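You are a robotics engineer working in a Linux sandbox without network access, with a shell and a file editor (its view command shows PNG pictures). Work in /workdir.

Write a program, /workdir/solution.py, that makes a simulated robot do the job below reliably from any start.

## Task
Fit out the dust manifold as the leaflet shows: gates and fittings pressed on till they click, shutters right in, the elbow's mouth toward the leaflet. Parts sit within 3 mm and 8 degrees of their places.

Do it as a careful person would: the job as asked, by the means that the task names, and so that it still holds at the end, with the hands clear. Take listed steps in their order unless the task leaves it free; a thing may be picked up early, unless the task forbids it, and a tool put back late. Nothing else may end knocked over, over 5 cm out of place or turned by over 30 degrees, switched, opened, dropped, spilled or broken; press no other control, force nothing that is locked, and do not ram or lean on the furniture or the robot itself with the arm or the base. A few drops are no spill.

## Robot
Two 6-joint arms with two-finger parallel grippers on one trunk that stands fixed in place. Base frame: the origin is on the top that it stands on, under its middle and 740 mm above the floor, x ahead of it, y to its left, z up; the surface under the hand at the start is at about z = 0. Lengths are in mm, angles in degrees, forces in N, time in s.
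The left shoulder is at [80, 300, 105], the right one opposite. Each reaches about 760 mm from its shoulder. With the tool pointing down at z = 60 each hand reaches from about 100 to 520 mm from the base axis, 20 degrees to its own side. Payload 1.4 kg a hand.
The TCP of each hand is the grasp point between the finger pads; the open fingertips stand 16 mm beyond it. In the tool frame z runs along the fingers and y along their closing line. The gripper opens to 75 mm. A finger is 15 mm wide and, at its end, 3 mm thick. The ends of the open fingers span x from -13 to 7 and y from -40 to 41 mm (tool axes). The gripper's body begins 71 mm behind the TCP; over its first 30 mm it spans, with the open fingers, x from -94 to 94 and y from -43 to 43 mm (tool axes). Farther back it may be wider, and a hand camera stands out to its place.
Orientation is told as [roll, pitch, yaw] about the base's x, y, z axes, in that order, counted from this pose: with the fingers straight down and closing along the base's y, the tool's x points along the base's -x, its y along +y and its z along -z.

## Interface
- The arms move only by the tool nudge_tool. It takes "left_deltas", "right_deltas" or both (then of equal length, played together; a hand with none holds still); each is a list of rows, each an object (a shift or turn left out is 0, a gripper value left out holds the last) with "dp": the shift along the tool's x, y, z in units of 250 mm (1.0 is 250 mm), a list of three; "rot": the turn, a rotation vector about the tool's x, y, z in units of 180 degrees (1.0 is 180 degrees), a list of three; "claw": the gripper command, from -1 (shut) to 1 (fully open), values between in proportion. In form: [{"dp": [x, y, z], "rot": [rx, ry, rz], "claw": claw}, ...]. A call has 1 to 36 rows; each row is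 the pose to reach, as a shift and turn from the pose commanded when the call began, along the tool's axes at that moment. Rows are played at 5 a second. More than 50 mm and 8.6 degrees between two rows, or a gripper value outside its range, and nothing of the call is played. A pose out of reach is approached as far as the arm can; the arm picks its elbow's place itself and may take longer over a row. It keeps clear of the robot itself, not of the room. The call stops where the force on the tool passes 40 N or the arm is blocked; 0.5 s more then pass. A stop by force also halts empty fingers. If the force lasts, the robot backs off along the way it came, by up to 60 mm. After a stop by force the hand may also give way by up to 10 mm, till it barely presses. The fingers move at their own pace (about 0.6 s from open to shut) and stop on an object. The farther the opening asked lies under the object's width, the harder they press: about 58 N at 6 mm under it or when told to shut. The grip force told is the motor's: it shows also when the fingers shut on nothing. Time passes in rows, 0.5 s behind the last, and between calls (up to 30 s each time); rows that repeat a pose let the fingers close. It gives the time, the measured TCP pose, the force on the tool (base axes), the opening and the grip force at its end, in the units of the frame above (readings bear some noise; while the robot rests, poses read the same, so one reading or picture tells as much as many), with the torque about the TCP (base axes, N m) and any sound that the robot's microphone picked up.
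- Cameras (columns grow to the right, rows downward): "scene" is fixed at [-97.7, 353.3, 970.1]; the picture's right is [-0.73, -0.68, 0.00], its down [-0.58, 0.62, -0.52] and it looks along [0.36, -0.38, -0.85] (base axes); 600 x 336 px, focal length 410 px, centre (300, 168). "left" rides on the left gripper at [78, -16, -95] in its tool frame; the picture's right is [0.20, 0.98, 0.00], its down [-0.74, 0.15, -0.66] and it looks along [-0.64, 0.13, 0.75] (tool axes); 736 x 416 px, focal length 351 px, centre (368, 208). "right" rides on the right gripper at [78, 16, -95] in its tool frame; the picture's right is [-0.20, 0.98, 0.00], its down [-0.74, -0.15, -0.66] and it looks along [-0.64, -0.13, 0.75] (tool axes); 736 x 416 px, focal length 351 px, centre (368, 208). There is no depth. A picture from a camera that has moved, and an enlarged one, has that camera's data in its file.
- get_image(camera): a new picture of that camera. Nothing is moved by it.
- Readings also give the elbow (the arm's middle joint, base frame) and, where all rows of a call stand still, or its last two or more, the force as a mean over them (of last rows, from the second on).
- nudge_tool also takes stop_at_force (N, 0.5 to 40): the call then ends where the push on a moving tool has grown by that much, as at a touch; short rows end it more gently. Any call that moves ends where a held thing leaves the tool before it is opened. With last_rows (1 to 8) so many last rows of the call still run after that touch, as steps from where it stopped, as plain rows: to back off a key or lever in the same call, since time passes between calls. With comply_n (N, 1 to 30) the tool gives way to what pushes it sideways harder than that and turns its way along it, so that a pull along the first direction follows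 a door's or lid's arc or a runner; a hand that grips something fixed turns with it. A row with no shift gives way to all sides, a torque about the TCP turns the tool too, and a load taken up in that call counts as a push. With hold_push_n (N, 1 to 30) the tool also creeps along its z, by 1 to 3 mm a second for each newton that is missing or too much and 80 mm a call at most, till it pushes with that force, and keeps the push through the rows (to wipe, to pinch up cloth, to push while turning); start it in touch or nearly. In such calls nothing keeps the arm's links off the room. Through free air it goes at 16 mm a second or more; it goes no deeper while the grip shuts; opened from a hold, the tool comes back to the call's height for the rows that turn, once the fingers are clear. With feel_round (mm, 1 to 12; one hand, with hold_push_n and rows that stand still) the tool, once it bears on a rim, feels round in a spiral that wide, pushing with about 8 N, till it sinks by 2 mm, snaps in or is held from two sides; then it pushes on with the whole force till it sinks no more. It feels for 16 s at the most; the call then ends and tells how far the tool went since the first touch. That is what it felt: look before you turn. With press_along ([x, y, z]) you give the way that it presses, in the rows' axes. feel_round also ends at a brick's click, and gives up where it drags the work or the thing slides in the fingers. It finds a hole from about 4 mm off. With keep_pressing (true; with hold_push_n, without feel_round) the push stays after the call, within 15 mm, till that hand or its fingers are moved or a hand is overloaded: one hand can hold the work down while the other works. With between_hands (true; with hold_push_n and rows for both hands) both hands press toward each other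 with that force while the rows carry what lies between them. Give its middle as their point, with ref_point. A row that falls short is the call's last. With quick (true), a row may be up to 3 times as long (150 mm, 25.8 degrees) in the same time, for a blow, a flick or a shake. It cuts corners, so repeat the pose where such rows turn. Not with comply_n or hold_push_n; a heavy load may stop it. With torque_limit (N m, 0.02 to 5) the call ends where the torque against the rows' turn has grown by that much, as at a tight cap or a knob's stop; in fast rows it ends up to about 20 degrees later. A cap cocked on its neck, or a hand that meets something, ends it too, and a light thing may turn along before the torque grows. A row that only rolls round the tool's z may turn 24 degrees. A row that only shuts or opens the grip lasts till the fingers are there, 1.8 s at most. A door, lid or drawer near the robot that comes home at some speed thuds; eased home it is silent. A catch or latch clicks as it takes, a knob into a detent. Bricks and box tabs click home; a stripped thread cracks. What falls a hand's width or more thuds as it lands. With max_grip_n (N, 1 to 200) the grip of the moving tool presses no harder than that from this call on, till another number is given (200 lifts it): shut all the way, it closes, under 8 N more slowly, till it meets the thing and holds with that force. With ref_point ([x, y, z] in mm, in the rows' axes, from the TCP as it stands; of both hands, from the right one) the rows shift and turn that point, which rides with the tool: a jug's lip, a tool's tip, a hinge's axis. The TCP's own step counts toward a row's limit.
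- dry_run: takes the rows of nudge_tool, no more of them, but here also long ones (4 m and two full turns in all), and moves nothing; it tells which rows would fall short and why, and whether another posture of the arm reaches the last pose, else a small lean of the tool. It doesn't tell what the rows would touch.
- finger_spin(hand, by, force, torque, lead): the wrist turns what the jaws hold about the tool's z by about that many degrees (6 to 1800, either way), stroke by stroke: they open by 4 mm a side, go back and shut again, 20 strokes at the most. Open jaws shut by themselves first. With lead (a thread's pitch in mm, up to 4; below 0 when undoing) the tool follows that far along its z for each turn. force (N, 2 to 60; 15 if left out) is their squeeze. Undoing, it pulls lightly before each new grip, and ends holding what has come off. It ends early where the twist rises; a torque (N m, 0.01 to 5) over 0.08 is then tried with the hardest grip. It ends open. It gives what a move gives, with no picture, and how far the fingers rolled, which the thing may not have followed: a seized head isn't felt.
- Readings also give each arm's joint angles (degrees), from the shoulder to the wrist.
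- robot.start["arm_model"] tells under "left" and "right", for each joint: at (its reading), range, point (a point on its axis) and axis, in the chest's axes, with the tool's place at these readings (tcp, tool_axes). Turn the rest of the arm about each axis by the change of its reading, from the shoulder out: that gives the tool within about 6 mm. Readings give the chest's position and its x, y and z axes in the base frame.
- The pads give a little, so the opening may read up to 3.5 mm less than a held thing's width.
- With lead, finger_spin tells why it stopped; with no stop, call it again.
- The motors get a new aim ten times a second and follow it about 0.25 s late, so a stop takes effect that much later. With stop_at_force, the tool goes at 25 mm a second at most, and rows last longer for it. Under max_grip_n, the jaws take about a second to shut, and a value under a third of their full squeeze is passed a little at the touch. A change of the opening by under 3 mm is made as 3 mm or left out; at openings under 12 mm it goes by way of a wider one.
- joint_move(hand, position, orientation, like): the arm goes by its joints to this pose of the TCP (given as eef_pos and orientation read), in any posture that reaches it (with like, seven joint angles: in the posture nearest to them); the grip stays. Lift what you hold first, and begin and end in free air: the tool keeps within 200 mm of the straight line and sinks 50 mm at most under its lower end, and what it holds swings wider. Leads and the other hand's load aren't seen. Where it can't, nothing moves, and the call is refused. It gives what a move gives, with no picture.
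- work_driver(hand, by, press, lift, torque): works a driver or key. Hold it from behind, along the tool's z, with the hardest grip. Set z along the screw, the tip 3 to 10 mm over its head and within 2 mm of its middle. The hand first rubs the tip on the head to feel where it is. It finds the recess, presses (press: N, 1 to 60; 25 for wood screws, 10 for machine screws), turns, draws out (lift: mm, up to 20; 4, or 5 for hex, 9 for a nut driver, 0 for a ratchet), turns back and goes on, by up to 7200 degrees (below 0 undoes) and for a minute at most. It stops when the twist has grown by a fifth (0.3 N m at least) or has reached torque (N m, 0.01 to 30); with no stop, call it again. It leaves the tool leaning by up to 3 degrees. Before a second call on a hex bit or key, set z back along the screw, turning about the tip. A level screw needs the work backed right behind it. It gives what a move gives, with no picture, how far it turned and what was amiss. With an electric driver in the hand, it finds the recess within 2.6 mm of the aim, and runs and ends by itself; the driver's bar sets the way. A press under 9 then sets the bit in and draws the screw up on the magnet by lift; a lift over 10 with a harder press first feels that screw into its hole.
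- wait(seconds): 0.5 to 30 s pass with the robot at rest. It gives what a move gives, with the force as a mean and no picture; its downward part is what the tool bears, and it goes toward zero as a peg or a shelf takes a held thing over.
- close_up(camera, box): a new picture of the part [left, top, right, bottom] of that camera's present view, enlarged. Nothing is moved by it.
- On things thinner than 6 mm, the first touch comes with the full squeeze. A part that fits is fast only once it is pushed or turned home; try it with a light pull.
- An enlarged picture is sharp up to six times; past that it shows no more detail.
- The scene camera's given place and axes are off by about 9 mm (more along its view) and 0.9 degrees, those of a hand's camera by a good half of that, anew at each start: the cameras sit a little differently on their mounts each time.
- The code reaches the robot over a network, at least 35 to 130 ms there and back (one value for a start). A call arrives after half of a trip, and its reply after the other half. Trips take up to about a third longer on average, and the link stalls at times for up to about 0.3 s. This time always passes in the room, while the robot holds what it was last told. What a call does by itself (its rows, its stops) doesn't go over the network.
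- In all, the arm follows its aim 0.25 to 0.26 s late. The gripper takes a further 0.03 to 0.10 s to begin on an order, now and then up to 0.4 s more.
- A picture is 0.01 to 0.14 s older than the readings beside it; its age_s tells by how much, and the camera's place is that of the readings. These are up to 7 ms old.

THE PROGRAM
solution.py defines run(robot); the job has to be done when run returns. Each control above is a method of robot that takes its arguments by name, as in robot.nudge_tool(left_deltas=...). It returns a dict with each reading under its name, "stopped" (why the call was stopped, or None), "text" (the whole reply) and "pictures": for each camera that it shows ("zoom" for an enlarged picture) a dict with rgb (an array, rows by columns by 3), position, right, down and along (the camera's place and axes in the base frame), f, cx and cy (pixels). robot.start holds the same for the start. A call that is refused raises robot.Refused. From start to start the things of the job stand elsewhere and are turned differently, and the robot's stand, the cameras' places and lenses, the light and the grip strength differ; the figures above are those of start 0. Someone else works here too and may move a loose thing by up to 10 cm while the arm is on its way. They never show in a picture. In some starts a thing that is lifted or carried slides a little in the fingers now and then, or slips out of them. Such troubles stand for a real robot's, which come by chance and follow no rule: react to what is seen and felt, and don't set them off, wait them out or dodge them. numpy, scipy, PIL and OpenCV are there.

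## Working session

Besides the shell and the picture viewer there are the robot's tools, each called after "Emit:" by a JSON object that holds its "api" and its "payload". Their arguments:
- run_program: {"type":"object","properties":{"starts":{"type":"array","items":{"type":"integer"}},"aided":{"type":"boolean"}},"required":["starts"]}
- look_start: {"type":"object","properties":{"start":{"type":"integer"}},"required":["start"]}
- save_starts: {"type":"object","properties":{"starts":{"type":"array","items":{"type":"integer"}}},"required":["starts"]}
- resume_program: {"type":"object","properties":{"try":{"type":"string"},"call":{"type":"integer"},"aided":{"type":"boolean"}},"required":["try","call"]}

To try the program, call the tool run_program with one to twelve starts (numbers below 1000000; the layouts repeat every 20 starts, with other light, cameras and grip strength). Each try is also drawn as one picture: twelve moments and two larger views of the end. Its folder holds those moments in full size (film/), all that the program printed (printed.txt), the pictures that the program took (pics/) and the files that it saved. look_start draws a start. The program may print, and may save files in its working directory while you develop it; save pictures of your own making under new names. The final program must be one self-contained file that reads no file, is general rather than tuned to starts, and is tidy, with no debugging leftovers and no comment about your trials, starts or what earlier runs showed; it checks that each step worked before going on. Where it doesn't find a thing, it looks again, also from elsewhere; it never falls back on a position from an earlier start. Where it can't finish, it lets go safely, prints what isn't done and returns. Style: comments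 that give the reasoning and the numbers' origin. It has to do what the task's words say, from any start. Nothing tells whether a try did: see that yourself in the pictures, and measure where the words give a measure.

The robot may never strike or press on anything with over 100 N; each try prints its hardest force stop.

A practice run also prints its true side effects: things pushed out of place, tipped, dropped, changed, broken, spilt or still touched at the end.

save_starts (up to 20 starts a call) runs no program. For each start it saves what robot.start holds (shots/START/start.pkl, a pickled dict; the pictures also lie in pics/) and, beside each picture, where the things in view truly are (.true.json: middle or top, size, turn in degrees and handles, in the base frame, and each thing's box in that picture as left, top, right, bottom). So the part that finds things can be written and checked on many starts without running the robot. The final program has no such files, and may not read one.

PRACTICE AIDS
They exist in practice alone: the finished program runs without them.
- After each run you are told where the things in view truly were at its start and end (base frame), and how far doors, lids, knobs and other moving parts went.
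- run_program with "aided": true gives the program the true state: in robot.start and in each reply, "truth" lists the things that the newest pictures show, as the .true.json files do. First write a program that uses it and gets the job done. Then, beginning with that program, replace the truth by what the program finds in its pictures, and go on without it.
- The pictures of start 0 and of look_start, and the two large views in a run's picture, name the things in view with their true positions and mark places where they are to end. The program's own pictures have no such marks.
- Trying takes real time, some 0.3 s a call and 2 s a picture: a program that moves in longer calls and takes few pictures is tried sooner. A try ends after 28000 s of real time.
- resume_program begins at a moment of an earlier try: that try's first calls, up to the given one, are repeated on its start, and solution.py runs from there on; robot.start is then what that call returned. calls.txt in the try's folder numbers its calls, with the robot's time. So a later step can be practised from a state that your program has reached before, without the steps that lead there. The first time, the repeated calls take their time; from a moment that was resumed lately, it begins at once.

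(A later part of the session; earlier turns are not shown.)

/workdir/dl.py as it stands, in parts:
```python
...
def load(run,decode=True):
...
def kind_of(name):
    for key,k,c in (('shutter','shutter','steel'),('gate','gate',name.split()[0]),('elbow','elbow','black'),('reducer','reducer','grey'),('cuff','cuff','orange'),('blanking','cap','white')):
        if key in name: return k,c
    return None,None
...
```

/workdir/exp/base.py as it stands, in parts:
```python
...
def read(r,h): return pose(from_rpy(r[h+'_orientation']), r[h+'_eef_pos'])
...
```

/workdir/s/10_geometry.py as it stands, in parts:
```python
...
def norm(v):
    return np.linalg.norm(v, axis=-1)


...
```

```bash
cd /workdir && ls && ls tries 2>/dev/null | tail -30; cat tmp/slips.py; cat dl.py res.py sh.py ed.py
```

```text
__pycache__
build.sh
d
dl.py
dump.py
ed.py
exp
lib.py
mont.py
pics
res.py
runs
s
sh.py
shots
solution.py
src
start0
tmp
exec(open('/workdir/dl.py').read())
for d in sorted(glob.glob('runs/'+sys.argv[1])):
    run=os.path.basename(d)
    try: L=load(run,False)
    except Exception as e: continue
    part=None;t_grip=None;start=None
    for i,(n,name,kw,r) in enumerate(L):
        if name=='nudge_tool':
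            side='left' if 'left_deltas' in kw else 'right';rows=kw[side+'_deltas']
            if rows[0].get('claw')==-1: t_grip=r['time_s'];start=np.array(r[side+'_eef_pos']);ng=n
            if r.get('stopped') and 'left the tool' in r['stopped']:
                lk=[e[2] for e in L[:i] if e[1]=='note:look'][-1]
                print(run,n,side,'held',lk['part'],'calls since grip',n-ng,'s',round(r['time_s']-t_grip,1),'from',start,'at',r[side+'_eef_pos'],r.get('heard'),r[side+'_grip_width'])
# development: load the library and helpers
import glob,pickle,time,os,sys,json
for f in sorted(glob.glob('/workdir/s/*.py')): exec(compile(open(f).read(),f,'exec'))
np.set_printoptions(precision=2,suppress=True,linewidth=170)
def load(run,decode=True):
    f=(glob.glob(f'/workdir/runs/{run}/log.pkl') or sorted(glob.glob(f'/workdir/runs/{run}*/log.pkl')))[0];out=[]
    with open(f,'rb') as h:
        while True:
            try: e=pickle.load(h)
            except EOFError: break
            if decode:
              for p in e[3].get('pictures',{}).values(): p['rgb']=cv2.imdecode(np.frombuffer(p['rgb'],np.uint8),1)
            out.append(e)
    return out
def draw(view,items,k=1,flip=True):
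    im=cv2.resize(np.clip(view.image,0,255).astype(np.uint8),None,fx=k,fy=k,interpolation=cv2.INTER_CUBIC)
    for n,it in enumerate(items):
        m,P=it[:2];col=it[2] if len(it)>2 else (255,0,255)
        e=Edges(view,m,P,[(a[0],a[1]) for j,a in enumerate(items) if j!=n] if len(items)<4 else (),most=3000)
        for u in (e.place(P)[0]+.5)*k-.5 if len(e.at) else []: cv2.circle(im,tuple(np.round(u*16).astype(int).tolist()),10,col,-1,cv2.LINE_AA,4)
    return np.ascontiguousarray(im[::-1,::-1]) if flip else im
def label(im,text): return cv2.putText(np.ascontiguousarray(im),text,(4,14),0,.45,(255,0,255),1,cv2.LINE_AA)
def save(ims,path='/workdir/tmp/m.png',cols=2,w=None):
    if w: ims=[cv2.resize(i,(w,int(i.shape[0]*w/i.shape[1])),interpolation=cv2.INTER_AREA) for i in ims]
    H=max(i.shape[0] for i in ims);W=max(i.shape[1] for i in ims);R=-(-len(ims)//cols);M=np.zeros((H*R,W*min(cols,len(ims)),3),np.uint8)
    for k,i in enumerate(ims): M[k//cols*H:k//cols*H+i.shape[0],k%cols*W:k%cols*W+i.shape[1]]=i
    cv2.imwrite(path,M[:,:,::-1])
def euler(T): return np.r_[T[:3,3],Rotation.from_matrix(T[:3,:3]).as_euler('xyz',degrees=True)]
def views(run):
    """the logged looks: View with .n,.arm,.info,.truth; .final = pose by the last calibration"""
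    L=load(run);out=[];cal=([e[2] for e in L if e[1]=='note:calib'] or [None])[-1];phase='cal'
    for n,name,kw,r in L:
        if 'pictures' in r and name in('get_image','close_up'): pic=r['pictures'].get('zoom') or r['pictures'][kw['camera']];truth=r.get('truth')
        if name=='note:search': phase='search'
        if name=='note:look':
            v=View(pic,kw['camera']);side=1 if kw['arm']=='left' else -1;v.blank(gripper_skins(side,kw['opening']),kw['tool'])
            v.n,v.arm,v.info,v.truth,v.side,v.phase,v.rgb=n,kw['arm'],kw,truth,side,phase,pic['rgb'];v.manifold=cal and cal['manifold'];out.append(v)
    return out
def calviews(run):
    """views with the pose given by the run's last calibration"""
    L=load(run,False);cal=[e[2] for e in L if e[1]=='note:calib'][-1];V=views(run);things={}
    for e in L:
        for t in e[3].get('truth',[]): things[(t['name'],tuple(t['centre']))]=t
    for v in V:
        k=int(v.side<0);x=cal['values'][9*k:9*k+9]
        v.pose=tool_pose(v.side,v.info['bare']+x[:6])@twist(np.r_[0,0,0,x[6:]],np.zeros(3))@cal['mounts'][k];v.things=list(things.values())
    return V
def kind_of(name):
    for key,k,c in (('shutter','shutter','steel'),('gate','gate',name.split()[0]),('elbow','elbow','black'),('reducer','reducer','grey'),('cuff','cuff','orange'),('blanking','cap','white')):
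        if key in name: return k,c
    return None,None
def silhouette(v,mesh,P):
    m=np.zeros(v.blind.shape,np.uint8)
    for tri in np.round(v.pixels(mesh.facing(inv(v.pose)@P))*8).astype(np.int32): cv2.fillConvexPoly(m,tri,1,8,3)
    return m
class FakeArm(Arm):
    def __init__(s,side): s.side=side;s.name='left' if side>0 else 'right';s.offset=np.zeros(6);s.part=s.grip=s.mount=None;s.opening=2.;s.bare=home(s)
def all_parts(K): return sum(make_stages(K),[])
def fake_scout(run,K):
    L=load(run,False);cal=[e[2] for e in L if e[1]=='note:calib'][-1];V=calviews(run)
    arms=[FakeArm(1),FakeArm(-1)]
    for k,a in enumerate(arms): a.mount=cal['mounts'][k];a.offset=cal['values'][9*k:9*k+6];a.lens=View(dict(f=V[0].f,cx=368,cy=208,rgb=np.zeros((416,736,3),np.uint8)),np.eye(4))
    S=Planner(arms,all_parts(K));S.calibration.values=cal['values'];S.calibration.sightings=[(0,)]*5+[(1,)]*5
    class F: pass
    fits=[]
    for v in V:
        if v.phase=='cal': f=F();f.view=v;f.pose=v.manifold;fits.append(f)
    S.leaflet=placed(find_leaflet(fits[:10]),LEAFLET)
    return S,V
def pose_arms(S,v):
    a=S.arms[int(v.side<0)];a.bare=v.info['bare'];a.opening=v.info['opening'];o=S.other(a);o.bare=home(o)-o.offset;return a
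def restore(run,label=None,K=None):
    st=[e[2]['state'] for e in load(run,False) if e[1]=='note:checkpoint' and (label is None or e[2]['label']==label)][-1]
    K=K or make_kinds();arms=[FakeArm(1),FakeArm(-1)];S=Worker(arms,all_parts(K))
    for a,s in zip(arms,st['arms']):
        vars(a).update(s);a.part=None if s['held'] is None else S.parts[s['held']];a.lens=View(dict(f=s['f'],cx=368,cy=208,rgb=np.zeros((416,736,3),np.uint8)),np.eye(4))
    for p,s in zip(S.parts,st['parts']):
        vars(p).update(s)
        vars(p).pop("port",None)
        if p.move: m=Move.__new__(Move);vars(m).update(p.move,part=p,arm=arms[p.move['arm']]);p.move=m
    S.calibration.values,S.calibration.mounts,S.calibration.sightings,S.leaflet=st['values'],st['mounts'],st['sightings'],st['leaflet'];S.random.bit_generator.state=st['random']
    return S
def dbg(*a): pass
def show(*a): pass
def restore_at(st,K):
    arms=[FakeArm(1),FakeArm(-1)];S=Worker(arms,all_parts(K))
    for a,s in zip(arms,st['arms']):
        vars(a).update(s);a.part=None if s['held'] is None else S.parts[s['held']];a.lens=View(dict(f=s['f'],cx=368,cy=208,rgb=np.zeros((416,736,3),np.uint8)),np.eye(4))
    for p,s in zip(S.parts,st['parts']):
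        vars(p).update(s)
        if p.move: m=Move.__new__(Move);vars(m).update(p.move,part=p,arm=arms[p.move['arm']]);p.move=m
    S.calibration.values,S.calibration.mounts,S.calibration.sightings,S.leaflet=st['values'],st['mounts'],st['sightings'],st['leaflet'];S.random.bit_generator.state=st['random']
    return S
def states(run): return [e[2]['state'] for e in load(run,False) if e[1]=='note:checkpoint']
# usage: res.py RUN [checkpoint call or -1] [moves] : writes d/blob.py, builds, prints the call to resume at
import sys;exec(open('/workdir/dl.py').read())
import base64,zlib
C=[e[2] for e in load(sys.argv[1],False) if e[1]=='note:checkpoint'];n=int(sys.argv[2]) if len(sys.argv)>2 else -1
c=[c for c in C if n<0 or c['state']['n']<=n][-1]
open('/workdir/d/blob.py','w').write(f"BLOB={base64.b64encode(zlib.compress(pickle.dumps(c['state'])))!r}\nMOVES={sys.argv[3] if len(sys.argv)>3 else 99}\n")
os.system('/workdir/build.sh dev blob '+(sys.argv[4] if len(sys.argv)>4 else 'go'));print('resume',sys.argv[1],'at',c['state']['n'],c['label'])
# usage: sh.py RUN views(a-b or a,b,c) [labels|all] [cols] : montage of the fits shown
import sys;exec(open('/workdir/dl.py').read())
K=make_kinds();M={k:v.mesh for k,v in K.items()};M['collar']=Mesh(collar_skin());M['manifold']=manifold_mesh()
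want=set(n for w in sys.argv[2].split(',') for n in range(int(w.split('-')[0]),int(w.split('-')[-1])+1));L=load(sys.argv[1],False);labels=sys.argv[3].split(',') if len(sys.argv)>3 and sys.argv[3]!='all' else None
S={e[2]['view']:e[2] for e in L if e[1]=='note:show'};ims=[]
for v in views(sys.argv[1]):
    s=S.get(v.n,dict(label='look',poses=[]))
    if v.n in want and (labels is None or s['label'] in labels):
        ims.append(label(cv2.resize(draw(v,[(M[n],P,c) for (n,P),c in zip(s['poses'],[(255,0,255),(0,255,255),(0,255,0)])]),(736,416)),f"{v.n} {s['label']}"))
cols=int(sys.argv[4]) if len(sys.argv)>4 else 3
print(len(ims));save(ims[:cols*cols+cols],cols=cols,w=min(736,1600//cols))
def sub(p,old,new,n=1):
    p='/workdir/'+p;s=open(p).read();assert s.count(old)>=1,(p,old);open(p,'w').write(s.replace(old,new) if n==0 else s.replace(old,new,n))
def cut(p,start,end,new):
    p='/workdir/'+p;s=open(p).read();a=s.index(start);b=s.index(end,a) if end else len(s);open(p,'w').write(s[:a]+new+s[b:])
```

```bash
cd /workdir && export OMP_NUM_THREADS=1 OPENBLAS_NUM_THREADS=1; ls runs | tr '\n' ' '; python3 tmp/slips.py '0*' ; cat tmp/tr.py
```

```text
002_start1 003_start10 004_start10 005_start10 006_start10 007_start10 008_start0 009_start16 010_start16 011_start16 011_start5 012_start20 012_start21 012_start22 012_start23 012_start24 012_start25 012_start26 012_start28 012_start32 012_start36 013_start0 013_start1 013_start2 013_start3 013_start4 013_start5 013_start6 013_start7 013_start8 013_start9 014_start1 015_start1 016_start1 017_start1 017_start2 017_start3 017_start4 018_start1 018_start2 018_start3 018_start4 018_start5 018_start6 019_start0 019_start10 019_start11 019_start12 019_start13 019_start14 019_start15 019_start16 019_start17 019_start7 019_start8 019_start9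 020_start16 021_start3 022_start15 023_start35 023_start37 023_start41 023_start42 023_start43 023_start44 023_start45 023_start46 023_start50 023_start56 023_start58 023_start59 024_start37 024_start41 024_start42 024_start43 024_start44 024_start45 024_start46 024_start56 024_start58 024_start59 019_start13 609 right held grey reducer calls since grip 6 s 16.9 from [ 228.3 -526.1   22.4] at [251.7, 169.7, 207.8] thud 0.0
019_start15 613 right held steel shutter calls since grip 3 s 3.2 from [282.3 -74.4  24.1] at [283.8, -72.6, 126.4] None 0.0
019_start16 282 right held steel shutter calls since grip 16 s 27.5 from [ 293.7 -595.2   21.7] at [356.6, -294.7, 97.0] None 0.0
019_start16 544 right held steel shutter calls since grip 4 s 5.2 from [ 221.5 -337.2   22.8] at [267.5, -416.7, 126.0] thud 0.0
019_start17 264 right held None calls since grip 1 s 1.6 from [268.3   4.   27.6] at [271.7, 5.7, 67.8] None 0.0
019_start17 461 right held steel shutter calls since grip 4 s 6.3 from [ 188.  -405.3   22.8] at [296.9, -323.4, 129.4] thud 0.0
019_start17 834 right held black elbow calls since grip 4 s 5.2 from [335.4  85.8  19.4] at [420.9, 24.6, 138.2] None 0.0
023_start42 195 left held yellow gate calls since grip 4 s 5.4 from [347.8 164.7  36.2] at [424.0, 117.8, 146.4] None 0.0
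023_start56 839 right held steel shutter calls since grip 63 s 133.4 from [317.2 -69.   19.2] at [365.1, -214.8, 88.4] None 0.0
023_start56 1368 left held steel shutter calls since grip 3 s 3.5 from [292.  -34.6  30.2] at [295.0, -80.9, 60.1] None 0.0
023_start56 1544 left held None calls since grip 1 s 1.6 from [ 326.8 -169.7   36.9] at [324.8, -166.8, 67.5] None 0.0
023_start56 2282 left held steel shutter calls since grip 5 s 7.9 from [300.5 -19.8  27.6] at [311.8, 31.1, 57.6] None 0.0
023_start58 431 right held steel shutter calls since grip 15 s 23.0 from [316.8  93.2  31.3] at [349.2, -86.5, 116.8] None 0.0
023_start58 556 left held None calls since grip 1 s 1.5 from [248.1 347.4  34.4] at [256.3, 347.9, 72.8] None 0.0
023_start58 777 left held steel shutter calls since grip 17 s 28.7 from [322.9   4.7  34.7] at [398.5, 182.2, 114.6] None 0.0
023_start58 993 left held steel shutter calls since grip 4 s 6.3 from [ 238.5 -195.5   34.8] at [324.4, -2.1, 142.5] thud 0.0
023_start59 570 right held steel shutter calls since grip 5 s 9.5 from [235.5 103.6  28.4] at [287.3, 16.3, 59.4] thud 0.0
023_start59 589 right held steel shutter calls since grip 4 s 7.3 from [297.4  22.9  26. ] at [348.4, -83.7, 107.0] None 0.0
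023_start59 1174 right held white cap calls since grip 4 s 8.2 from [ 364.  -344.8   21.8] at [340.0, -309.2, 94.1] None 13.1
023_start59 1308 right held grey reducer calls since grip 3 s 4.4 from [ 539.3 -292.5   32.3] at [536.0, -292.7, 178.6] thud 11.5
024_start42 708 left held black elbow calls since grip 3 s 4.3 from [321.8 161.3  19.3] at [326.5, 159.3, 117.1] None 37.9
024_start44 379 left held steel shutter calls since grip 4 s 5.4 from [258.4 -28.5  31. ] at [297.1, 126.4, 106.0] None 0.0
024_start44 397 left held steel shutter calls since grip 3 s 3.6 from [271.3  87.1  32. ] at [272.7, 88.3, 133.6] None 0.0
024_start44 512 left held steel shutter calls since grip 4 s 5.2 from [ 172.6 -160.3   39.4] at [266.3, -44.4, 143.5] None 0.0
024_start46 201 left held blue gate calls since grip 3 s 4.1 from [511.7 319.5  50. ] at [504.3, 318.6, 194.0] thud 2.2
024_start56 337 left held None calls since grip 1 s 1.6 from [165.4   5.8  30.4] at [166.1, 7.3, 62.8] None 0.0
024_start59 140 left held red gate calls since grip 5 s 9.0 from [376.7   9.3  47.1] at [236.9, -94.4, 83.7] None 0.0
024_start59 188 right held None calls since grip 1 s 1.7 from [349.5 147.5  40.6] at [351.2, 151.2, 83.7] None 29.7
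024_start59 456 right held green gate calls since grip 4 s 6.7 from [ 474.6 -264.2   45.9] at [455.4, -140.4, 176.4] None 0.0
# usage: tr.py RUN a-b nameregex : truth of things per call
exec(open('/workdir/dl.py').read())
import re
a,b=map(int,sys.argv[2].split('-'));last=None
for n,name,kw,r in load(sys.argv[1],False):
    if a<=n<=b and not name.startswith('note') and 'truth' in r:
        s='left' if 'left_deltas' in kw or kw.get('hand',kw.get('camera'))=='left' else 'right'
        T=[t for t in r['truth'] if re.search(sys.argv[3],t['name']) and (len(sys.argv)<5 or eval(sys.argv[4],{},dict(x=t['centre'][0],y=t['centre'][1],z=t['centre'][2])))]
        txt='; '.join(f"{t['name'][:7]} {np.int_(t['centre'])} y{t['yaw']:.0f} t{t['tilt']} {np.int_(t['foot_top_z'])}" for t in T)
        if txt!=last or r.get('heard'): print(n,txt,'F',r.get(s+'_wrist_force'),'w',r.get(s+'_grip_width'),r.get('heard',''))
        last=txt
```

```bash
cd /workdir && export OMP_NUM_THREADS=1 OPENBLAS_NUM_THREADS=1; cat > tmp/rests.py <<'E'
exec(open('/workdir/dl.py').read())
import collections
seen=collections.defaultdict(list)
for d in sorted(glob.glob('runs/0[12]*')):
    run=os.path.basename(d)
    try: L=load(run,False)
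    except Exception as e: continue
    S=collections.defaultdict(list)
    for n,name,kw,r in L:
        for t in r.get('truth',[]) or []:
            k,c=kind_of(t['name'])
            if k and name in('get_image','close_up'): S[(t['name'],tuple(np.round(t['centre'])),t['tilt'],tuple(np.round(t['foot_top_z'])))].append(n)
    for (nm,c,tilt,ft),ns in S.items():
        k,_=kind_of(nm)
        if len(ns)>=3 and ft[0]<3 or len(ns)>=8:
            if tilt and not (k=='elbow' and abs(tilt-99)<2) and not (k=='reducer' and abs(tilt-104)<2): print(run,nm,c,tilt,ft,ns[0],ns[-1],len(ns))
print([t for e in L for t in e[3].get('truth',[])][0])
E
python3 tmp/rests.py
```

```text
018_start2 gate shutter (np.float64(283.0), np.float64(-80.0), np.float64(12.0)) 3 (np.float64(0.0), np.float64(24.0)) 364 374 4
018_start4 gate shutter (np.float64(361.0), np.float64(40.0), np.float64(39.0)) 71 (np.float64(0.0), np.float64(78.0)) 527 797 51
018_start4 yellow blast gate (np.float64(382.0), np.float64(42.0), np.float64(95.0)) 81 (np.float64(61.0), np.float64(129.0)) 527 797 51
018_start4 gate shutter (np.float64(360.0), np.float64(40.0), np.float64(39.0)) 72 (np.float64(0.0), np.float64(78.0)) 801 858 11
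018_start4 yellow blast gate (np.float64(381.0), np.float64(41.0), np.float64(95.0)) 82 (np.float64(61.0), np.float64(128.0)) 812 858 10
018_start4 gate shutter (np.float64(360.0), np.float64(39.0), np.float64(39.0)) 72 (np.float64(0.0), np.float64(78.0)) 869 1046 34
018_start4 yellow blast gate (np.float64(381.0), np.float64(41.0), np.float64(95.0)) 82 (np.float64(62.0), np.float64(128.0)) 869 1046 34
018_start4 gate shutter (np.float64(360.0), np.float64(39.0), np.float64(39.0)) 73 (np.float64(0.0), np.float64(78.0)) 1050 1142 16
018_start4 yellow blast gate (np.float64(379.0), np.float64(41.0), np.float64(95.0)) 82 (np.float64(62.0), np.float64(128.0)) 1050 1142 16
023_start41 gate shutter (np.float64(300.0), np.float64(-174.0), np.float64(22.0)) 19 (np.float64(0.0), np.float64(44.0)) 472 805 109
023_start41 blue blast gate (np.float64(343.0), np.float64(-172.0), np.float64(29.0)) 18 (np.float64(-4.0), np.float64(62.0)) 472 805 109
023_start42 yellow blast gate (np.float64(356.0), np.float64(119.0), np.float64(29.0)) 121 (np.float64(-9.0), np.float64(67.0)) 199 1335 294
023_start44 red blast gate (np.float64(285.0), np.float64(-213.0), np.float64(30.0)) 56 (np.float64(-9.0), np.float64(68.0)) 181 252 25
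023_start45 ribbed hose cuff (np.float64(181.0), np.float64(158.0), np.float64(23.0)) 93 (np.float64(-8.0), np.float64(55.0)) 390 401 3
023_start45 ribbed hose cuff (np.float64(183.0), np.float64(156.0), np.float64(24.0)) 94 (np.float64(-8.0), np.float64(56.0)) 406 445 7
023_start45 ribbed hose cuff (np.float64(167.0), np.float64(128.0), np.float64(24.0)) 94 (np.float64(-10.0), np.float64(58.0)) 458 676 37
023_start45 ribbed hose cuff (np.float64(166.0), np.float64(125.0), np.float64(23.0)) 94 (np.float64(-9.0), np.float64(55.0)) 685 985 54
023_start56 gate shutter (np.float64(376.0), np.float64(-234.0), np.float64(15.0)) 8 (np.float64(0.0), np.float64(30.0)) 845 852 3
023_start58 gate shutter (np.float64(428.0), np.float64(185.0), np.float64(88.0)) 2 (np.float64(77.0), np.float64(99.0)) 784 2057 279
023_start59 gate shutter (np.float64(376.0), np.float64(-63.0), np.float64(15.0)) 8 (np.float64(0.0), np.float64(30.0)) 594 602 3
024_start44 gate shutter (np.float64(306.0), np.float64(20.0), np.float64(3.0)) 166 (np.float64(-16.0), np.float64(22.0)) 400 705 66
024_start44 gate shutter (np.float64(303.0), np.float64(24.0), np.float64(3.0)) 166 (np.float64(-16.0), np.float64(22.0)) 715 1026 74
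024_start44 gate shutter (np.float64(334.0), np.float64(0.0), np.float64(7.0)) 174 (np.float64(-7.0), np.float64(21.0)) 1043 1057 4
024_start56 gate shutter (np.float64(331.0), np.float64(-284.0), np.float64(31.0)) 1 (np.float64(21.0), np.float64(42.0)) 553 1045 117
024_start56 gate shutter (np.float64(334.0), np.float64(-280.0), np.float64(31.0)) 1 (np.float64(21.0), np.float64(42.0)) 1062 1154 15
024_start58 gate shutter (np.float64(372.0), np.float64(-12.0), np.float64(22.0)) 20 (np.float64(0.0), np.float64(44.0)) 405 1190 288
024_start58 green blast gate (np.float64(336.0), np.float64(-34.0), np.float64(29.0)) 18 (np.float64(-4.0), np.float64(62.0)) 405 1190 288
024_start59 yellow blast gate (np.float64(391.0), np.float64(175.0), np.float64(29.0)) 62 (np.float64(-8.0), np.float64(65.0)) 195 1865 403
{'name': 'gate shutter', 'centre': [199.0, 112.0, 10.0], 'size': [46.0, 76.0, 20.0], 'yaw': 93.0, 'tilt': 0, 'foot_top_z': [0.0, 20.0]}
```

```bash
cd /workdir && export OMP_NUM_THREADS=1 OPENBLAS_NUM_THREADS=1; cat > tmp/stops.py <<'E'
exec(open('/workdir/dl.py').read())
for d in sorted(glob.glob('runs/'+sys.argv[1])):
    run=os.path.basename(d);k=0
    for n,name,kw,r in load(run,False):
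        if name in('nudge_tool','joint_move'):
            s='left' if 'left_deltas' in kw or kw.get('hand')=='left' else 'right'
            t=r.get('stopped') or next((f'{key}: {r[key]}' for key in r if 'out of reach' in key),None)
            if t and 'left the tool' not in t:
                k+=1
                if k<=int(sys.argv[2]): print(run,n,s,np.int_(r[s+'_eef_pos']),np.int_(r[s+'_joint angles']),t[:170])
E
python3 tmp/stops.py '02[34]*' 4 | cut -c1-290; cat d/dry2.py
```

```text
023_start35 7 right [ 399 -293  147] [ 0 26  0 67 86 89  1] right hand out of reach, approached as far as the arm can: row 3 (row 3: joint 4 at its end (1 is at the shoulder); short by 7.0 mm and 0.0 degrees)
023_start35 625 left [471  -4 118] [36 35  0 63 50 92  6] stopped in row 28 (left hand): the arm was blocked; the commanded pose is now the measured one
023_start37 7 right [ 394 -294  141] [ 0 26  0 68 86 89  0] right hand out of reach, approached as far as the arm can: row 3 (row 3: joint 4 at its end (1 is at the shoulder); short by 13.0 mm and 0.0 degrees)
023_start41 7 right [ 396 -293  146] [ 0 25  0 68 87 89  1] right hand out of reach, approached as far as the arm can: row 3 (row 3: joint 4 at its end (1 is at the shoulder); short by 9.0 mm and 0.0 degrees)
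023_start42 7 right [ 397 -294  147] [ 0 25  0 67 86 89  0] right hand out of reach, approached as far as the arm can: row 3 (row 3: joint 4 at its end (1 is at the shoulder); short by 8.0 mm and 0.0 degrees)
023_start43 7 right [ 397 -294  145] [ 0 26  0 67 86 89  1] right hand out of reach, approached as far as the arm can: row 3 (row 3: joint 4 at its end (1 is at the shoulder); short by 7.0 mm and 0.0 degrees)
023_start44 7 right [ 396 -293  146] [ 0 25  0 68 86 89  1] right hand out of reach, approached as far as the arm can: row 3 (row 3: joint 4 at its end (1 is at the shoulder); short by 7.0 mm and 0.0 degrees)
023_start45 7 right [ 395 -293  144] [ 0 25  0 68 86 89  1] right hand out of reach, approached as far as the arm can: row 3 (row 3: joint 4 at its end (1 is at the shoulder); short by 13.0 mm and 0.0 degrees)
023_start46 7 right [ 398 -294  147] [ 0 26  0 67 86 89  0] right hand out of reach, approached as far as the arm can: row 3 (row 3: joint 4 at its end (1 is at the shoulder); short by 8.0 mm and 0.0 degrees)
023_start50 7 right [ 396 -294  147] [ 0 25  0 67 87 89  0] right hand out of reach, approached as far as the arm can: row 3 (row 3: joint 4 at its end (1 is at the shoulder); short by 10.0 mm and 0.0 degrees)
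023_start56 7 right [ 399 -293  143] [ 0 26  0 67 86 89  1] right hand out of reach, approached as far as the arm can: row 3 (row 3: joint 4 at its end (1 is at the shoulder); short by 14.0 mm and 0.0 degrees)
023_start56 946 right [ 209 -331   69] [-13 -20   0 133  63  83 -21] right hand out of reach, approached as far as the arm can: row 1 (row 1: the arm would meet the robot's body; short by 4.0 mm and 1.0 degrees)
023_start58 7 right [ 398 -293  148] [ 0 25  0 67 87 89  0] right hand out of reach, approached as far as the arm can: row 3 (row 3: joint 4 at its end (1 is at the shoulder); short by 8.0 mm and 0.0 degrees)
023_start58 227 right [461   9  90] [ 41  40   0  58  57 111  37] stopped in row 26 (right hand): the arm was blocked; the commanded pose is now the measured one
023_start58 1427 right [ 318 -336  213] [-46 -32   0 137  49  31 117] right hand out of reach, approached as far as the arm can: row 14 (row 14: joint 6 at its end (1 is at the shoulder); short by 8.0 mm and 3.0 degrees)
023_start58 1428 right [ 320 -337  226] [-46 -31   0 135  50  31 117] right hand out of reach, approached as far as the arm can: row 2 (row 2: joint 6 at its end (1 is at the shoulder); short by 7.0 mm and 0.0 degrees)
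023_start59 7 right [ 395 -292  147] [ 0 26  0 67 87 89  0] right hand out of reach, approached as far as the arm can: row 3 (row 3: joint 4 at its end (1 is at the shoulder); short by 7.0 mm and 0.0 degrees)
024_start37 7 right [ 394 -294  142] [ 0 26  0 68 86 89  0] right hand out of reach, approached as far as the arm can: row 3 (row 3: joint 4 at its end (1 is at the shoulder); short by 13.0 mm and 0.0 degrees)
024_start41 7 right [ 396 -293  146] [ 0 25  0 67 86 89  1] right hand out of reach, approached as far as the arm can: row 3 (row 3: joint 4 at its end (1 is at the shoulder); short by 9.0 mm and 0.0 degrees)
024_start41 747 left [469  -5 111] [37 37  0 60 52 93  3] stopped in row 29 (left hand): the arm was blocked; the commanded pose is now the measured one
024_start42 7 right [ 396 -294  147] [ 0 25  0 67 86 89  0] right hand out of reach, approached as far as the arm can: row 3 (row 3: joint 4 at its end (1 is at the shoulder); short by 8.0 mm and 0.0 degrees)
024_start43 7 right [ 398 -294  145] [ 0 26  0 67 86 89  1] right hand out of reach, approached as far as the arm can: row 3 (row 3: joint 4 at its end (1 is at the shoulder); short by 7.0 mm and 0.0 degrees)
024_start43 53 right [114 211 249] [ 73  37   0  35  81  72 108] right hand out of reach, approached as far as the arm can: row 1 (row 1: the arm would meet the other arm; short by 16.0 mm and 3.0 degrees)
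024_start43 54 right [114 211 249] [ 73  37   0  35  81  72 108] right hand out of reach, approached as far as the arm can: row 1 (row 1: the arm would meet the other arm; short by 13.0 mm and 0.0 degrees)
024_start43 56 right [114 211 249] [ 73  37   0  35  81  72 108] right hand out of reach, approached as far as the arm can: row 1 (row 1: the arm would meet the other arm; short by 13.0 mm and 0.0 degrees)
024_start44 7 right [ 396 -293  146] [ 0 25  0 67 87 89  1] right hand out of reach, approached as far as the arm can: row 3 (row 3: joint 4 at its end (1 is at the shoulder); short by 7.0 mm and 0.0 degrees)
024_start44 925 right [251 278 250] [ 60  52   0  22  61  61 108] right hand out of reach, approached as far as the arm can: row 1 (row 1: the arm can't take that pose from this posture; short by 9.0 mm and 1.0 degrees)
024_start44 926 right [248 274 263] [ 60  53   0  18  64  61 108] right hand out of reach, approached as far as the arm can: row 1 (row 1: the arm can't take that pose from this posture; short by 12.0 mm and 0.0 degrees)
024_start44 1035 right [298  63  32] [57 34  0 80 50 93 11] stopped in row 1 (right hand): the force on the tool passed its limit at 40 N (the readings are from after the stop); the commanded pose is now the measured one
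024_start45 7 right [ 396 -292  144] [ 0 25  0 68 86 89  1] right hand out of reach, approached as far as the arm can: row 3 (row 3: joint 4 at its end (1 is at the shoulder); short by 13.0 mm and 0.0 degrees)
024_start46 7 right [ 398 -294  147] [ 0 26  0 67 86 89  0] right hand out of reach, approached as far as the arm can: row 3 (row 3: joint 4 at its end (1 is at the shoulder); short by 8.0 mm and 0.0 degrees)
024_start56 7 right [ 399 -294  143] [ 0 26  0 67 86 89  1] right hand out of reach, approached as far as the arm can: row 3 (row 3: joint 4 at its end (1 is at the shoulder); short by 14.0 mm and 0.0 degrees)
024_start56 522 right [ 454 -295  100] [ 0 26  0 76 65 88  2] stopped in row 23 (right hand): the arm was blocked (hand on something outside); the commanded pose is now the measured one
024_start56 614 right [  89 -425   79] [-73 -50   0 144  63 102  40] right hand out of reach, approached as far as the arm can: row 1 (row 1: the arm would meet the robot's body; short by 5.0 mm and 7.0 degrees)
024_start56 756 right [  66 -440   70] [ -98  -18    0  132   79   66 -106] right hand out of reach, approached as far as the arm can: row 1 (row 1: the arm would meet the robot's body; short by 16.0 mm and 4.0 degrees)
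024_start58 7 right [ 397 -293  147] [ 0 25  0 67 87 89  0] right hand out of reach, approached as far as the arm can: row 3 (row 3: joint 4 at its end (1 is at the shoulder); short by 8.0 mm and 0.0 degrees)
024_start58 170 right [466   8  85] [ 40  40   0  60  55 110  36] stopped in row 26 (right hand): the arm was blocked; the commanded pose is now the measured one
024_start59 7 right [ 397 -292  147] [ 0 26  0 67 87 89  0] right hand out of reach, approached as far as the arm can: row 3 (row 3: joint 4 at its end (1 is at the shoulder); short by 7.0 mm and 0.0 degrees)
def run(robot):
    global _robot
    _robot = robot = Rec(robot); t0 = _time.time()
    arms = [Arm(robot, n) for n in ('left', 'right')]
    for a in arms: a.wake(home(a))
    a = arms[0]; rng = np.random.default_rng(1); robot.note('other', q=arms[1].bare)
    a.follow([np.array([-60., 15, 80, 60, 0, 0])], learn=False)
    for k in range(900):
        if k == 450: a.set_opening(70)
        if k % 3 == 0:
            q = np.r_[a.aim[:3], rng.uniform(10, 86), rng.choice([-1, 1]) * rng.uniform(40, 86), rng.uniform(-116, 116)]
        else:
            aim = (60, -300) if k % 3 == 1 else (0, 0)
            while True:
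                q = rng.uniform([-130, -20, 30, -10, -50, -116], [-50, 80, 150, 86, 50, 116]); T = tool_pose(1, q)
                if 10 < T[2, 3] < 160 and norm(T[:2, 3] - aim) < 130 and T[2, 2] < -0.5 and T[0, 3] > aim[0]: break
        path = np.linspace(a.aim, q, 34)[1:]
        steps = inv(tool_pose(1, a.aim)) @ tool_pose(1, path)
        rows = [{'dp': (T[:3, 3] / 250).tolist(), 'rot': (rotvec(T) / 180).tolist()} for T in steps]
        robot.note('path', path=path, kind=k % 3, opening=a.opening)
        try: r = robot.dry_run(left_deltas=rows)
        except robot.Refused as e: print('refused', e)
        if k < 6: print(q, r['text'][:500])
        if _time.time() - t0 > 500: break
    print(k)
```

```bash
cd /workdir && export OMP_NUM_THREADS=1 OPENBLAS_NUM_THREADS=1; cat tmp/calls.py; python3 tmp/calls.py 024_start43 48-62 | cut -c1-260; sed -n 50,60p runs/024_start43/calls.txt | cut -c1-250; python3 tmp/calls.py 024_start44 921-930 | cut -c1-260;  python3 tmp/calls.py 024_start56 611-618 | cut -c1-260
```

```text
exec(open('/workdir/dl.py').read())
a,b=map(int,sys.argv[2].split('-'))
for n,name,kw,r in load(sys.argv[1],False):
    if a<=n<=b and not name.startswith('note'):
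        s='left' if 'left_deltas' in kw or kw.get('hand',kw.get('camera'))=='left' else 'right'
        rows=kw.get(s+'_deltas',[])
        J=lambda s:(lambda a,side:np.array([-side*a[0],a[1],a[3],a[4],side*(a[5]-90),side*a[6]]).round())(r[s+'_joint angles'],1 if s=='left' else -1)
        if name in('get_image','close_up'): print(n,name,s);continue
        print(n,name,s,len(rows),rows and rows[0].get('claw',''),'tcp',np.round(r[s+'_eef_pos']),'q',J(s),'w',r[s+'_grip_width'],'F',r[s+'_wrist_force'],r.get('heard',''),r['stopped'] or '',*[v for k,v in r.items() if 'reach' in k])
48 get_image right
49 nudge_tool right 20  tcp [330. -44. 172.] q [ 22.  22.  81.  75.  42. -45.] w 1.5 F [-2.3, -0.9, -0.9]  
50 nudge_tool right 7  tcp [320.  37. 199.] q [ 30.  28.  77.  73.  57. -81.] w 1.5 F [-1.6, -1.2, -1.2]  
51 get_image right
52 nudge_tool right 13  tcp [115. 211. 249.] q [  74.   38.   36.   81.   18. -108.] w 1.5 F [-0.3, -4.0, -1.3]  
53 nudge_tool right 3  tcp [115. 211. 249.] q [  74.   38.   36.   81.   18. -108.] w 1.5 F [-0.7, -2.8, -2.0]   row 1 (row 1: the arm would meet the other arm; short by 16.0 mm and 3.0 degrees)
54 nudge_tool right 3  tcp [115. 211. 249.] q [  74.   38.   36.   81.   18. -108.] w 1.5 F [-0.8, -3.4, -2.6]   row 1 (row 1: the arm would meet the other arm; short by 13.0 mm and 0.0 degrees)
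56 nudge_tool right 3  tcp [115. 211. 249.] q [  74.   38.   36.   81.   18. -108.] w 1.5 F [-1.5, -2.8, -2.2]   row 1 (row 1: the arm would meet the other arm; short by 13.0 mm and 0.0 degrees)
58 nudge_tool right 3  tcp [115. 211. 249.] q [  74.   38.   36.   81.   18. -108.] w 1.5 F [0.4, -3.1, -3.3]   row 1 (row 1: the arm would meet the other arm; short by 13.0 mm and 0.0 degrees)
60 nudge_tool right 3  tcp [115. 211. 249.] q [  74.   38.   36.   81.   18. -108.] w 1.5 F [-1.6, -3.4, -2.2]   row 1 (row 1: the arm would meet the other arm; short by 13.0 mm and 0.0 degrees)
62 nudge_tool right 3  tcp [115. 211. 249.] q [  74.   38.   36.   81.   18. -108.] w 1.5 F [-0.7, -4.0, -2.3]   row 1 (row 1: the arm would meet the other arm; short by 14.0 mm and 0.0 degrees)
50 123.9 s nudge_tool
51 124.0 s get_image
52 131.0 s nudge_tool
53 131.8 s nudge_tool
54 132.7 s nudge_tool
55 133.6 s nudge_tool
56 134.6 s nudge_tool
57 135.5 s nudge_tool
58 136.5 s nudge_tool
59 137.5 s nudge_tool
60 138.5 s nudge_tool
921 get_image right
922 nudge_tool right 10  tcp [238. 296. 236.] q [  63.   55.   22.   60.   28. -110.] w 32.3 F [-0.4, 0.6, 0.1]  
923 nudge_tool right 3  tcp [236. 293. 232.] q [  63.   53.   27.   58.   28. -110.] w 32.3 F [-1.7, -1.1, -2.0]  
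924 get_image right
925 nudge_tool right 10  tcp [251. 279. 250.] q [  61.   53.   23.   62.   29. -109.] w 32.3 F [0.0, -0.9, -0.3]   row 1 (row 1: the arm can't take that pose from this posture; short by 9.0 mm and 1.0 degrees)
926 nudge_tool right 3  tcp [249. 274. 264.] q [  61.   53.   18.   65.   29. -109.] w 32.3 F [-0.9, -2.2, -0.3]   row 1 (row 1: the arm can't take that pose from this posture; short by 12.0 mm and 0.0 degrees)
927 joint_move right 0 [] tcp [248. 274. 247.] q [  61.   53.   20.   65.   29. -109.] w 32.3 F [0.7, 0.6, -0.4]  
928 nudge_tool right 16  tcp [220. -73. 256.] q [ 26. -12.  99.  75.  38. -61.] w 32.3 F [0.4, 1.6, 1.4]  
929 nudge_tool right 3  tcp [222. -72. 260.] q [ 26. -12.  98.  75.  38. -61.] w 32.3 F [-1.0, -0.7, -2.2]  
930 get_image right
611 nudge_tool left 3  tcp [314. 400. 286.] q [ 21. -17.  86.  70.   0.  -2.] w 0.0 F [-0.8, 0.1, -0.2]  
612 nudge_tool right 5 0.8400000000000001 tcp [ 271. -411.  265.] q [-30. -15.  86.  81.   2.  -3.] w 69.0 F [0.3, 0.0, -0.6]  
613 nudge_tool right 15  tcp [  90. -425.   79.] q [-73. -50. 144.  63. -12. -40.] w 69.0 F [0.6, -0.3, 2.1]  
614 nudge_tool right 4  tcp [  89. -425.   79.] q [-73. -50. 144.  63. -12. -40.] w 69.0 F [0.6, -0.7, 2.0]   row 1 (row 1: the arm would meet the robot's body; short by 5.0 mm and 7.0 degrees)
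615 nudge_tool right 3  tcp [  91. -436.   95.] q [-74. -46. 140.  64. -12. -40.] w 69.0 F [-1.4, -0.3, -2.9]  
616 joint_move right 0 [] tcp [  91. -437.   95.] q [-74. -46. 140.  64. -12. -40.] w 69.0 F [-0.1, -0.6, -0.1]  
617 nudge_tool right 14  tcp [ 322. -294.  215.] q [ -26.  -18.  110.   78.   30. -109.] w 69.0 F [-1.3, -0.1, -1.8]  
618 nudge_tool right 3  tcp [ 320. -292.  220.] q [ -26.  -19.  110.   78.   31. -108.] w 69.0 F [0.4, -1.0, -0.4]  
```

```bash
cd /workdir && export OMP_NUM_THREADS=1 OPENBLAS_NUM_THREADS=1; grep -n "== orange" runs/024_start56/debug.txt | head; awk '/== orange/{c++} c==1' runs/024_start56/debug.txt | head -40 | cut -c1-200
```

```text
247:== orange cuff right lean 22 width 49 to green [ 496.1  -269.46   89.1     0.      0.    -86.49]
281:== orange cuff right lean 22 width 49 to green [ 496.1  -269.46   89.1     0.      0.    -11.49]
327:== orange cuff right lean 22 width 49 to green [ 496.1  -269.46   89.1     0.      0.      3.51]
353:== orange cuff right lean 30 width 49 to green [ 496.1  -269.46   89.1     0.      0.      3.51]
359:== orange cuff right lean 22 width 49 to green [ 496.1  -269.46   89.1     0.      0.     18.51]
413:== orange cuff right lean 30 width 49 to green [ 496.1  -269.46   89.1     0.      0.     18.51]
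432:== orange cuff right lean 30 width 49 to green [ 496.1  -269.46   89.1     0.      0.    -11.49]
438:== orange cuff right lean 30 width 49 to green [ 496.1  -269.46   89.1     0.      0.    -41.49]
448:== orange cuff right lean 22 width 49 to green [ 496.1  -269.46   89.1     0.      0.    -26.49]
== orange cuff right lean 22 width 49 to green [ 496.1  -269.46   89.1     0.      0.    -86.49]
[485] refind orange cuff [ 1.97  0.54  4.57  0.65  0.79 -0.29] 0.57 0.45 255 [171, 174, 174]
[487] refind orange cuff [ 0.96  1.29 -0.15 -0.23 -0.06 -0.16] 0.64 0.55 298 [221, 107, 224]
   run [-6.55  8.17  3.48  0.84  0.3   0.34] lag [ 1.8   1.28  0.31 -0.31  2.04 -1.98]
   run [-0.55  9.92  3.42  1.33  0.12 -0.04] lag [ 1.76  1.86  0.21 -0.7   2.22 -2.13]
   run [-1.83 10.23  3.33  1.83  0.41 -0.33] lag [ 1.92  2.05  0.87 -1.72  2.59 -2.74]
  width 47.1 49 grip off [10.32 -2.09 -0.39  0.32  1.82 -0.46]
[496] in hand [-0.12 -0.23 -1.73  0.52 -1.02 -0.13] 0.67 0.60 294 178 46.7
[500] in hand [-0.05 -0.01  0.16 -0.    0.04  0.13] 0.74 0.55 278 131 46.7
[500] host [ 1.59 -0.74 -0.67  0.06 -0.04 -0.05] 0.63 0.53 215
   part from seat [-9.51  4.02 26.19 -1.11  1.42  0.07]
   run [-0.79 -5.47 -0.04 -0.39 -0.21  1.41] lag [ 1.03 -2.46  2.99 -1.49  0.1  -0.43]
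   run [ 1.04 -5.82 -0.46 -1.02  0.05 -1.81] lag [ 0.95 -2.09  2.51 -1.25  1.41  0.46]
   run [-0.51 -2.8  -0.32 -0.69 -0.07 -0.17] lag [ 0.95 -2.35  2.95 -1.46  1.42  0.8 ]
   run [ 0.29  0.28  0.09 -0.14 -0.02  0.04] lag [ 1.06 -2.24  2.73 -1.38  1.42  0.77]
[510] in hand [-1.32  0.05  0.29 -0.19 -0.54  0.06] 0.73 0.57 269 135 46.5
[510] host [-0.32  1.06 -0.87  0.04 -0.03  0.18] 0.71 0.57 169
   part from seat [ 1.16  1.57 22.79  0.49  0.31 -0.22]
   run [-0.78 -0.3   0.3  -0.01  0.   -0.1 ] lag [ 1.01 -2.45  2.96 -1.41  1.42  0.71]
[513] in hand [-0.11 -0.04  0.19  0.05  0.09  0.01] 0.74 0.56 276 140 46.5
[513] host [-0.09 -0.09 -0.32  0.01 -0.01  0.06] 0.69 0.55 152
   part from seat [-0.28  1.02 21.72 -0.1  -0.04  0.01]
  entered [-0.24 -0.25 13.87  1.41 -0.1   0.23] F [0.7 0.2 0.6] lag [ 0.95 -0.96  2.75 -1.41  1.47  0.55]
  entered [ 0.67 -0.04  2.44 -0.6  -0.13 -0.51] F [3.4 0.1 0.8] lag [-0.   -1.57  2.83  2.34  1.7   1.12]
  pressed 12 [ 0.95  0.38  4.08  1.01  0.03 -0.02] F [ 1.9  1.1 12.1] lag [0.1  1.83 4.54 1.76 1.38 0.62] 
  pressed 19 [ 0.67  0.38  5.52 -0.63 -0.42  0.17] F [-1.2 -0.2 22.4] lag [ 0.93  6.    6.25  2.01 -0.24  0.52] 
  pressed 25 [ 1.76 -1.19  4.51  1.11  0.43 -1.69] F [-0.1  2.8 23.7] lag [ 0.23  5.86  6.52  4.68  1.51 -1.  ] 
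  pressed 31 [ 1.07 -2.63  1.35 -1.4  -0.15  0.18] F [-0.5  0.5 32.1] lag [1.11 9.21 7.98 4.49 1.5  0.44] 
  pressed 36 [ 0.62 -2.19  1.81  0.48 -0.1  -1.17] F [ 0.1  1.1 32.1] lag [ 0.97  8.45  8.86  6.62  1.93 -1.29] 
  pressed 41 [ 0.07 -0.56  1.2  -1.01  0.11 -0.07] F [0.6 0.6 4.4] lag [0. 0. 0. 0. 0. 0.] 
[522] SETBACK the orange cuff did not click
  put down 4 [-6.48  3.24 31.37  0.83 -0.97  0.23] lag [-0.69  5.87  4.88 -7.1  -1.2   0.99] [-7.5 -0.8 34.2]
[534] refind orange cuff [ 7.27  2.72  0.87 -0.1   0.39 -0.26] 0.51 0.43 264 [123, 166]
[534] checkpoint step
```

```bash
cd /workdir && export OMP_NUM_THREADS=1 OPENBLAS_NUM_THREADS=1; cat > tmp/t70.py <<'E'
import re,glob,numpy as np
# last settle miss before closing, for all picks
rows=[]
for f in sorted(glob.glob('/workdir/runs/02[34]*/debug.txt')):
    last=None;head=None
    for l in open(f):
        if l.startswith('=='): head=l.strip()[:60]
        if l.startswith('   run'): last=l.strip()
        if l.startswith('  width') and last:
            v=np.array(re.findall(r'-?\d+\.\d*',last),float);rows.append((np.linalg.norm(v[:3]),f[14:25],head,last,l.strip()))
rows.sort(key=lambda r:-r[0]);print(len(rows),np.percentile([r[0] for r in rows],[50,90,95,98]))
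for r in rows[:14]: print(round(r[0],1),*r[1:4],r[4][:18])
E
python3 tmp/t70.py | cut -c1-240
```

```text
461 [1.27616613 2.55728372 3.67491497 6.36764087]
20.9 024_start59 == yellow gate right lean 45 width 40 to None [347.76 207.06 run [ -6.76  -9.17 -17.58  -2.25   1.57  -0.  ] lag [ 0.59  0.96  1.27 -2.61 -0.21 -1.84] width 0.0 40 grip 
14.3 024_start44 == steel shutter right lean -32 width 25.6 to None [ 235.17  run [ -4.18  -9.36 -10.04  -1.96   0.86   0.22] lag [-0.1   0.8   5.52 -3.39  1.64  1.55] width 0.0 25.6 gri
13.1 024_start56 == orange cuff right lean 22 width 49 to green [ 496.1  -269 run [-0.35 -1.36 13.   -0.62 -0.44  0.18] lag [-0.56  0.43  0.82 -0.52  0.53  0.69] width 59.9 49 grip
11.8 023_start58 == steel shutter left lean 30 width 25.6 to yellow [413.28   run [ 0.89 -6.45  9.87 -1.3  -0.88 -0.3 ] lag [-0.51  1.42  0.02  0.47 -2.61  1.67] width 0.0 25.6 gri
11.7 024_start59 == yellow gate right lean 45 width 56 to None [328.45 144.34 run [-5.7  -4.88 -8.94 -1.13  0.81  0.07] lag [ 0.56  1.01  1.37 -2.77 -0.12 -1.85] width 55.9 56 grip
11.1 023_start58 == steel shutter right lean 37 width 25.6 to blue [414.88 -8 run [ 8.74  1.91  6.55  0.77 -1.02 -0.66] lag [ 0.45  1.08  0.7  -1.07 -0.58 -0.27] width 24.8 25.6 gr
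10.9 024_start56 == orange cuff right lean 22 width 49 to green [ 496.1  -269 run [-1.83 10.23  3.33  1.83  0.41 -0.33] lag [ 1.92  2.05  0.87 -1.72  2.59 -2.74] width 47.1 49 grip
10.7 023_start35 == grey reducer right lean -56 width 49 to None [320.46 -87. run [-7.14 -2.57 -7.58 -0.64  1.48  0.96] lag [ 0.03  0.35  0.65 -1.81  1.53 -0.64] width 47.1 49 grip
7.4 023_start35 == black elbow left lean 60 width 66.2 to None [331.38  79.5 run [ 1.49 -5.58 -4.68 -1.06 -0.05 -0.42] lag [-2.23  3.04  2.88 -3.26 -2.89  0.65] width 62.4 66.2 gr
6.5 024_start45 == black elbow left lean 110 width 49.0 to None [ 155.31  -7 run [ 4.66  0.09  4.58  0.38 -1.14 -0.1 ] lag [-0.41  1.58  0.44 -0.79 -0.88  0.67] width 48.7 49.0 gr
5.7 023_start56 == steel shutter left lean 12 width 12.0 to None [316.41  45 run [ 4.12 -2.83 -2.74 -0.38 -0.57  0.17] lag [ 0.7   2.51  0.77 -2.89 -0.69  1.04] width 11.0 12.0 gr
5.6 024_start56 == grey reducer left lean -65 width 49 to None [291.43  71.3 run [ 3.41 -2.12  3.87 -0.52 -0.82 -0.15] lag [ 0.14  1.68 -0.79 -1.93  0.83  0.4 ] width 46.9 49 grip
5.4 024_start58 == green gate left lean 30 width 56 to green [469.37   8.5   run [-2.21  1.67 -4.66  0.85  0.55 -1.11] lag [ 0.39  0.81  3.36 -1.63 -1.08  0.78] width 55.8 56 grip
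5.4 023_start50 == grey reducer left lean 22 width 49 to yellow [451.11  54. run [-0.27  3.81 -3.84  0.84  0.6  -1.02] lag [ 0.6   1.24  0.77 -0.66 -1.    0.41] width 46.4 49 grip
```

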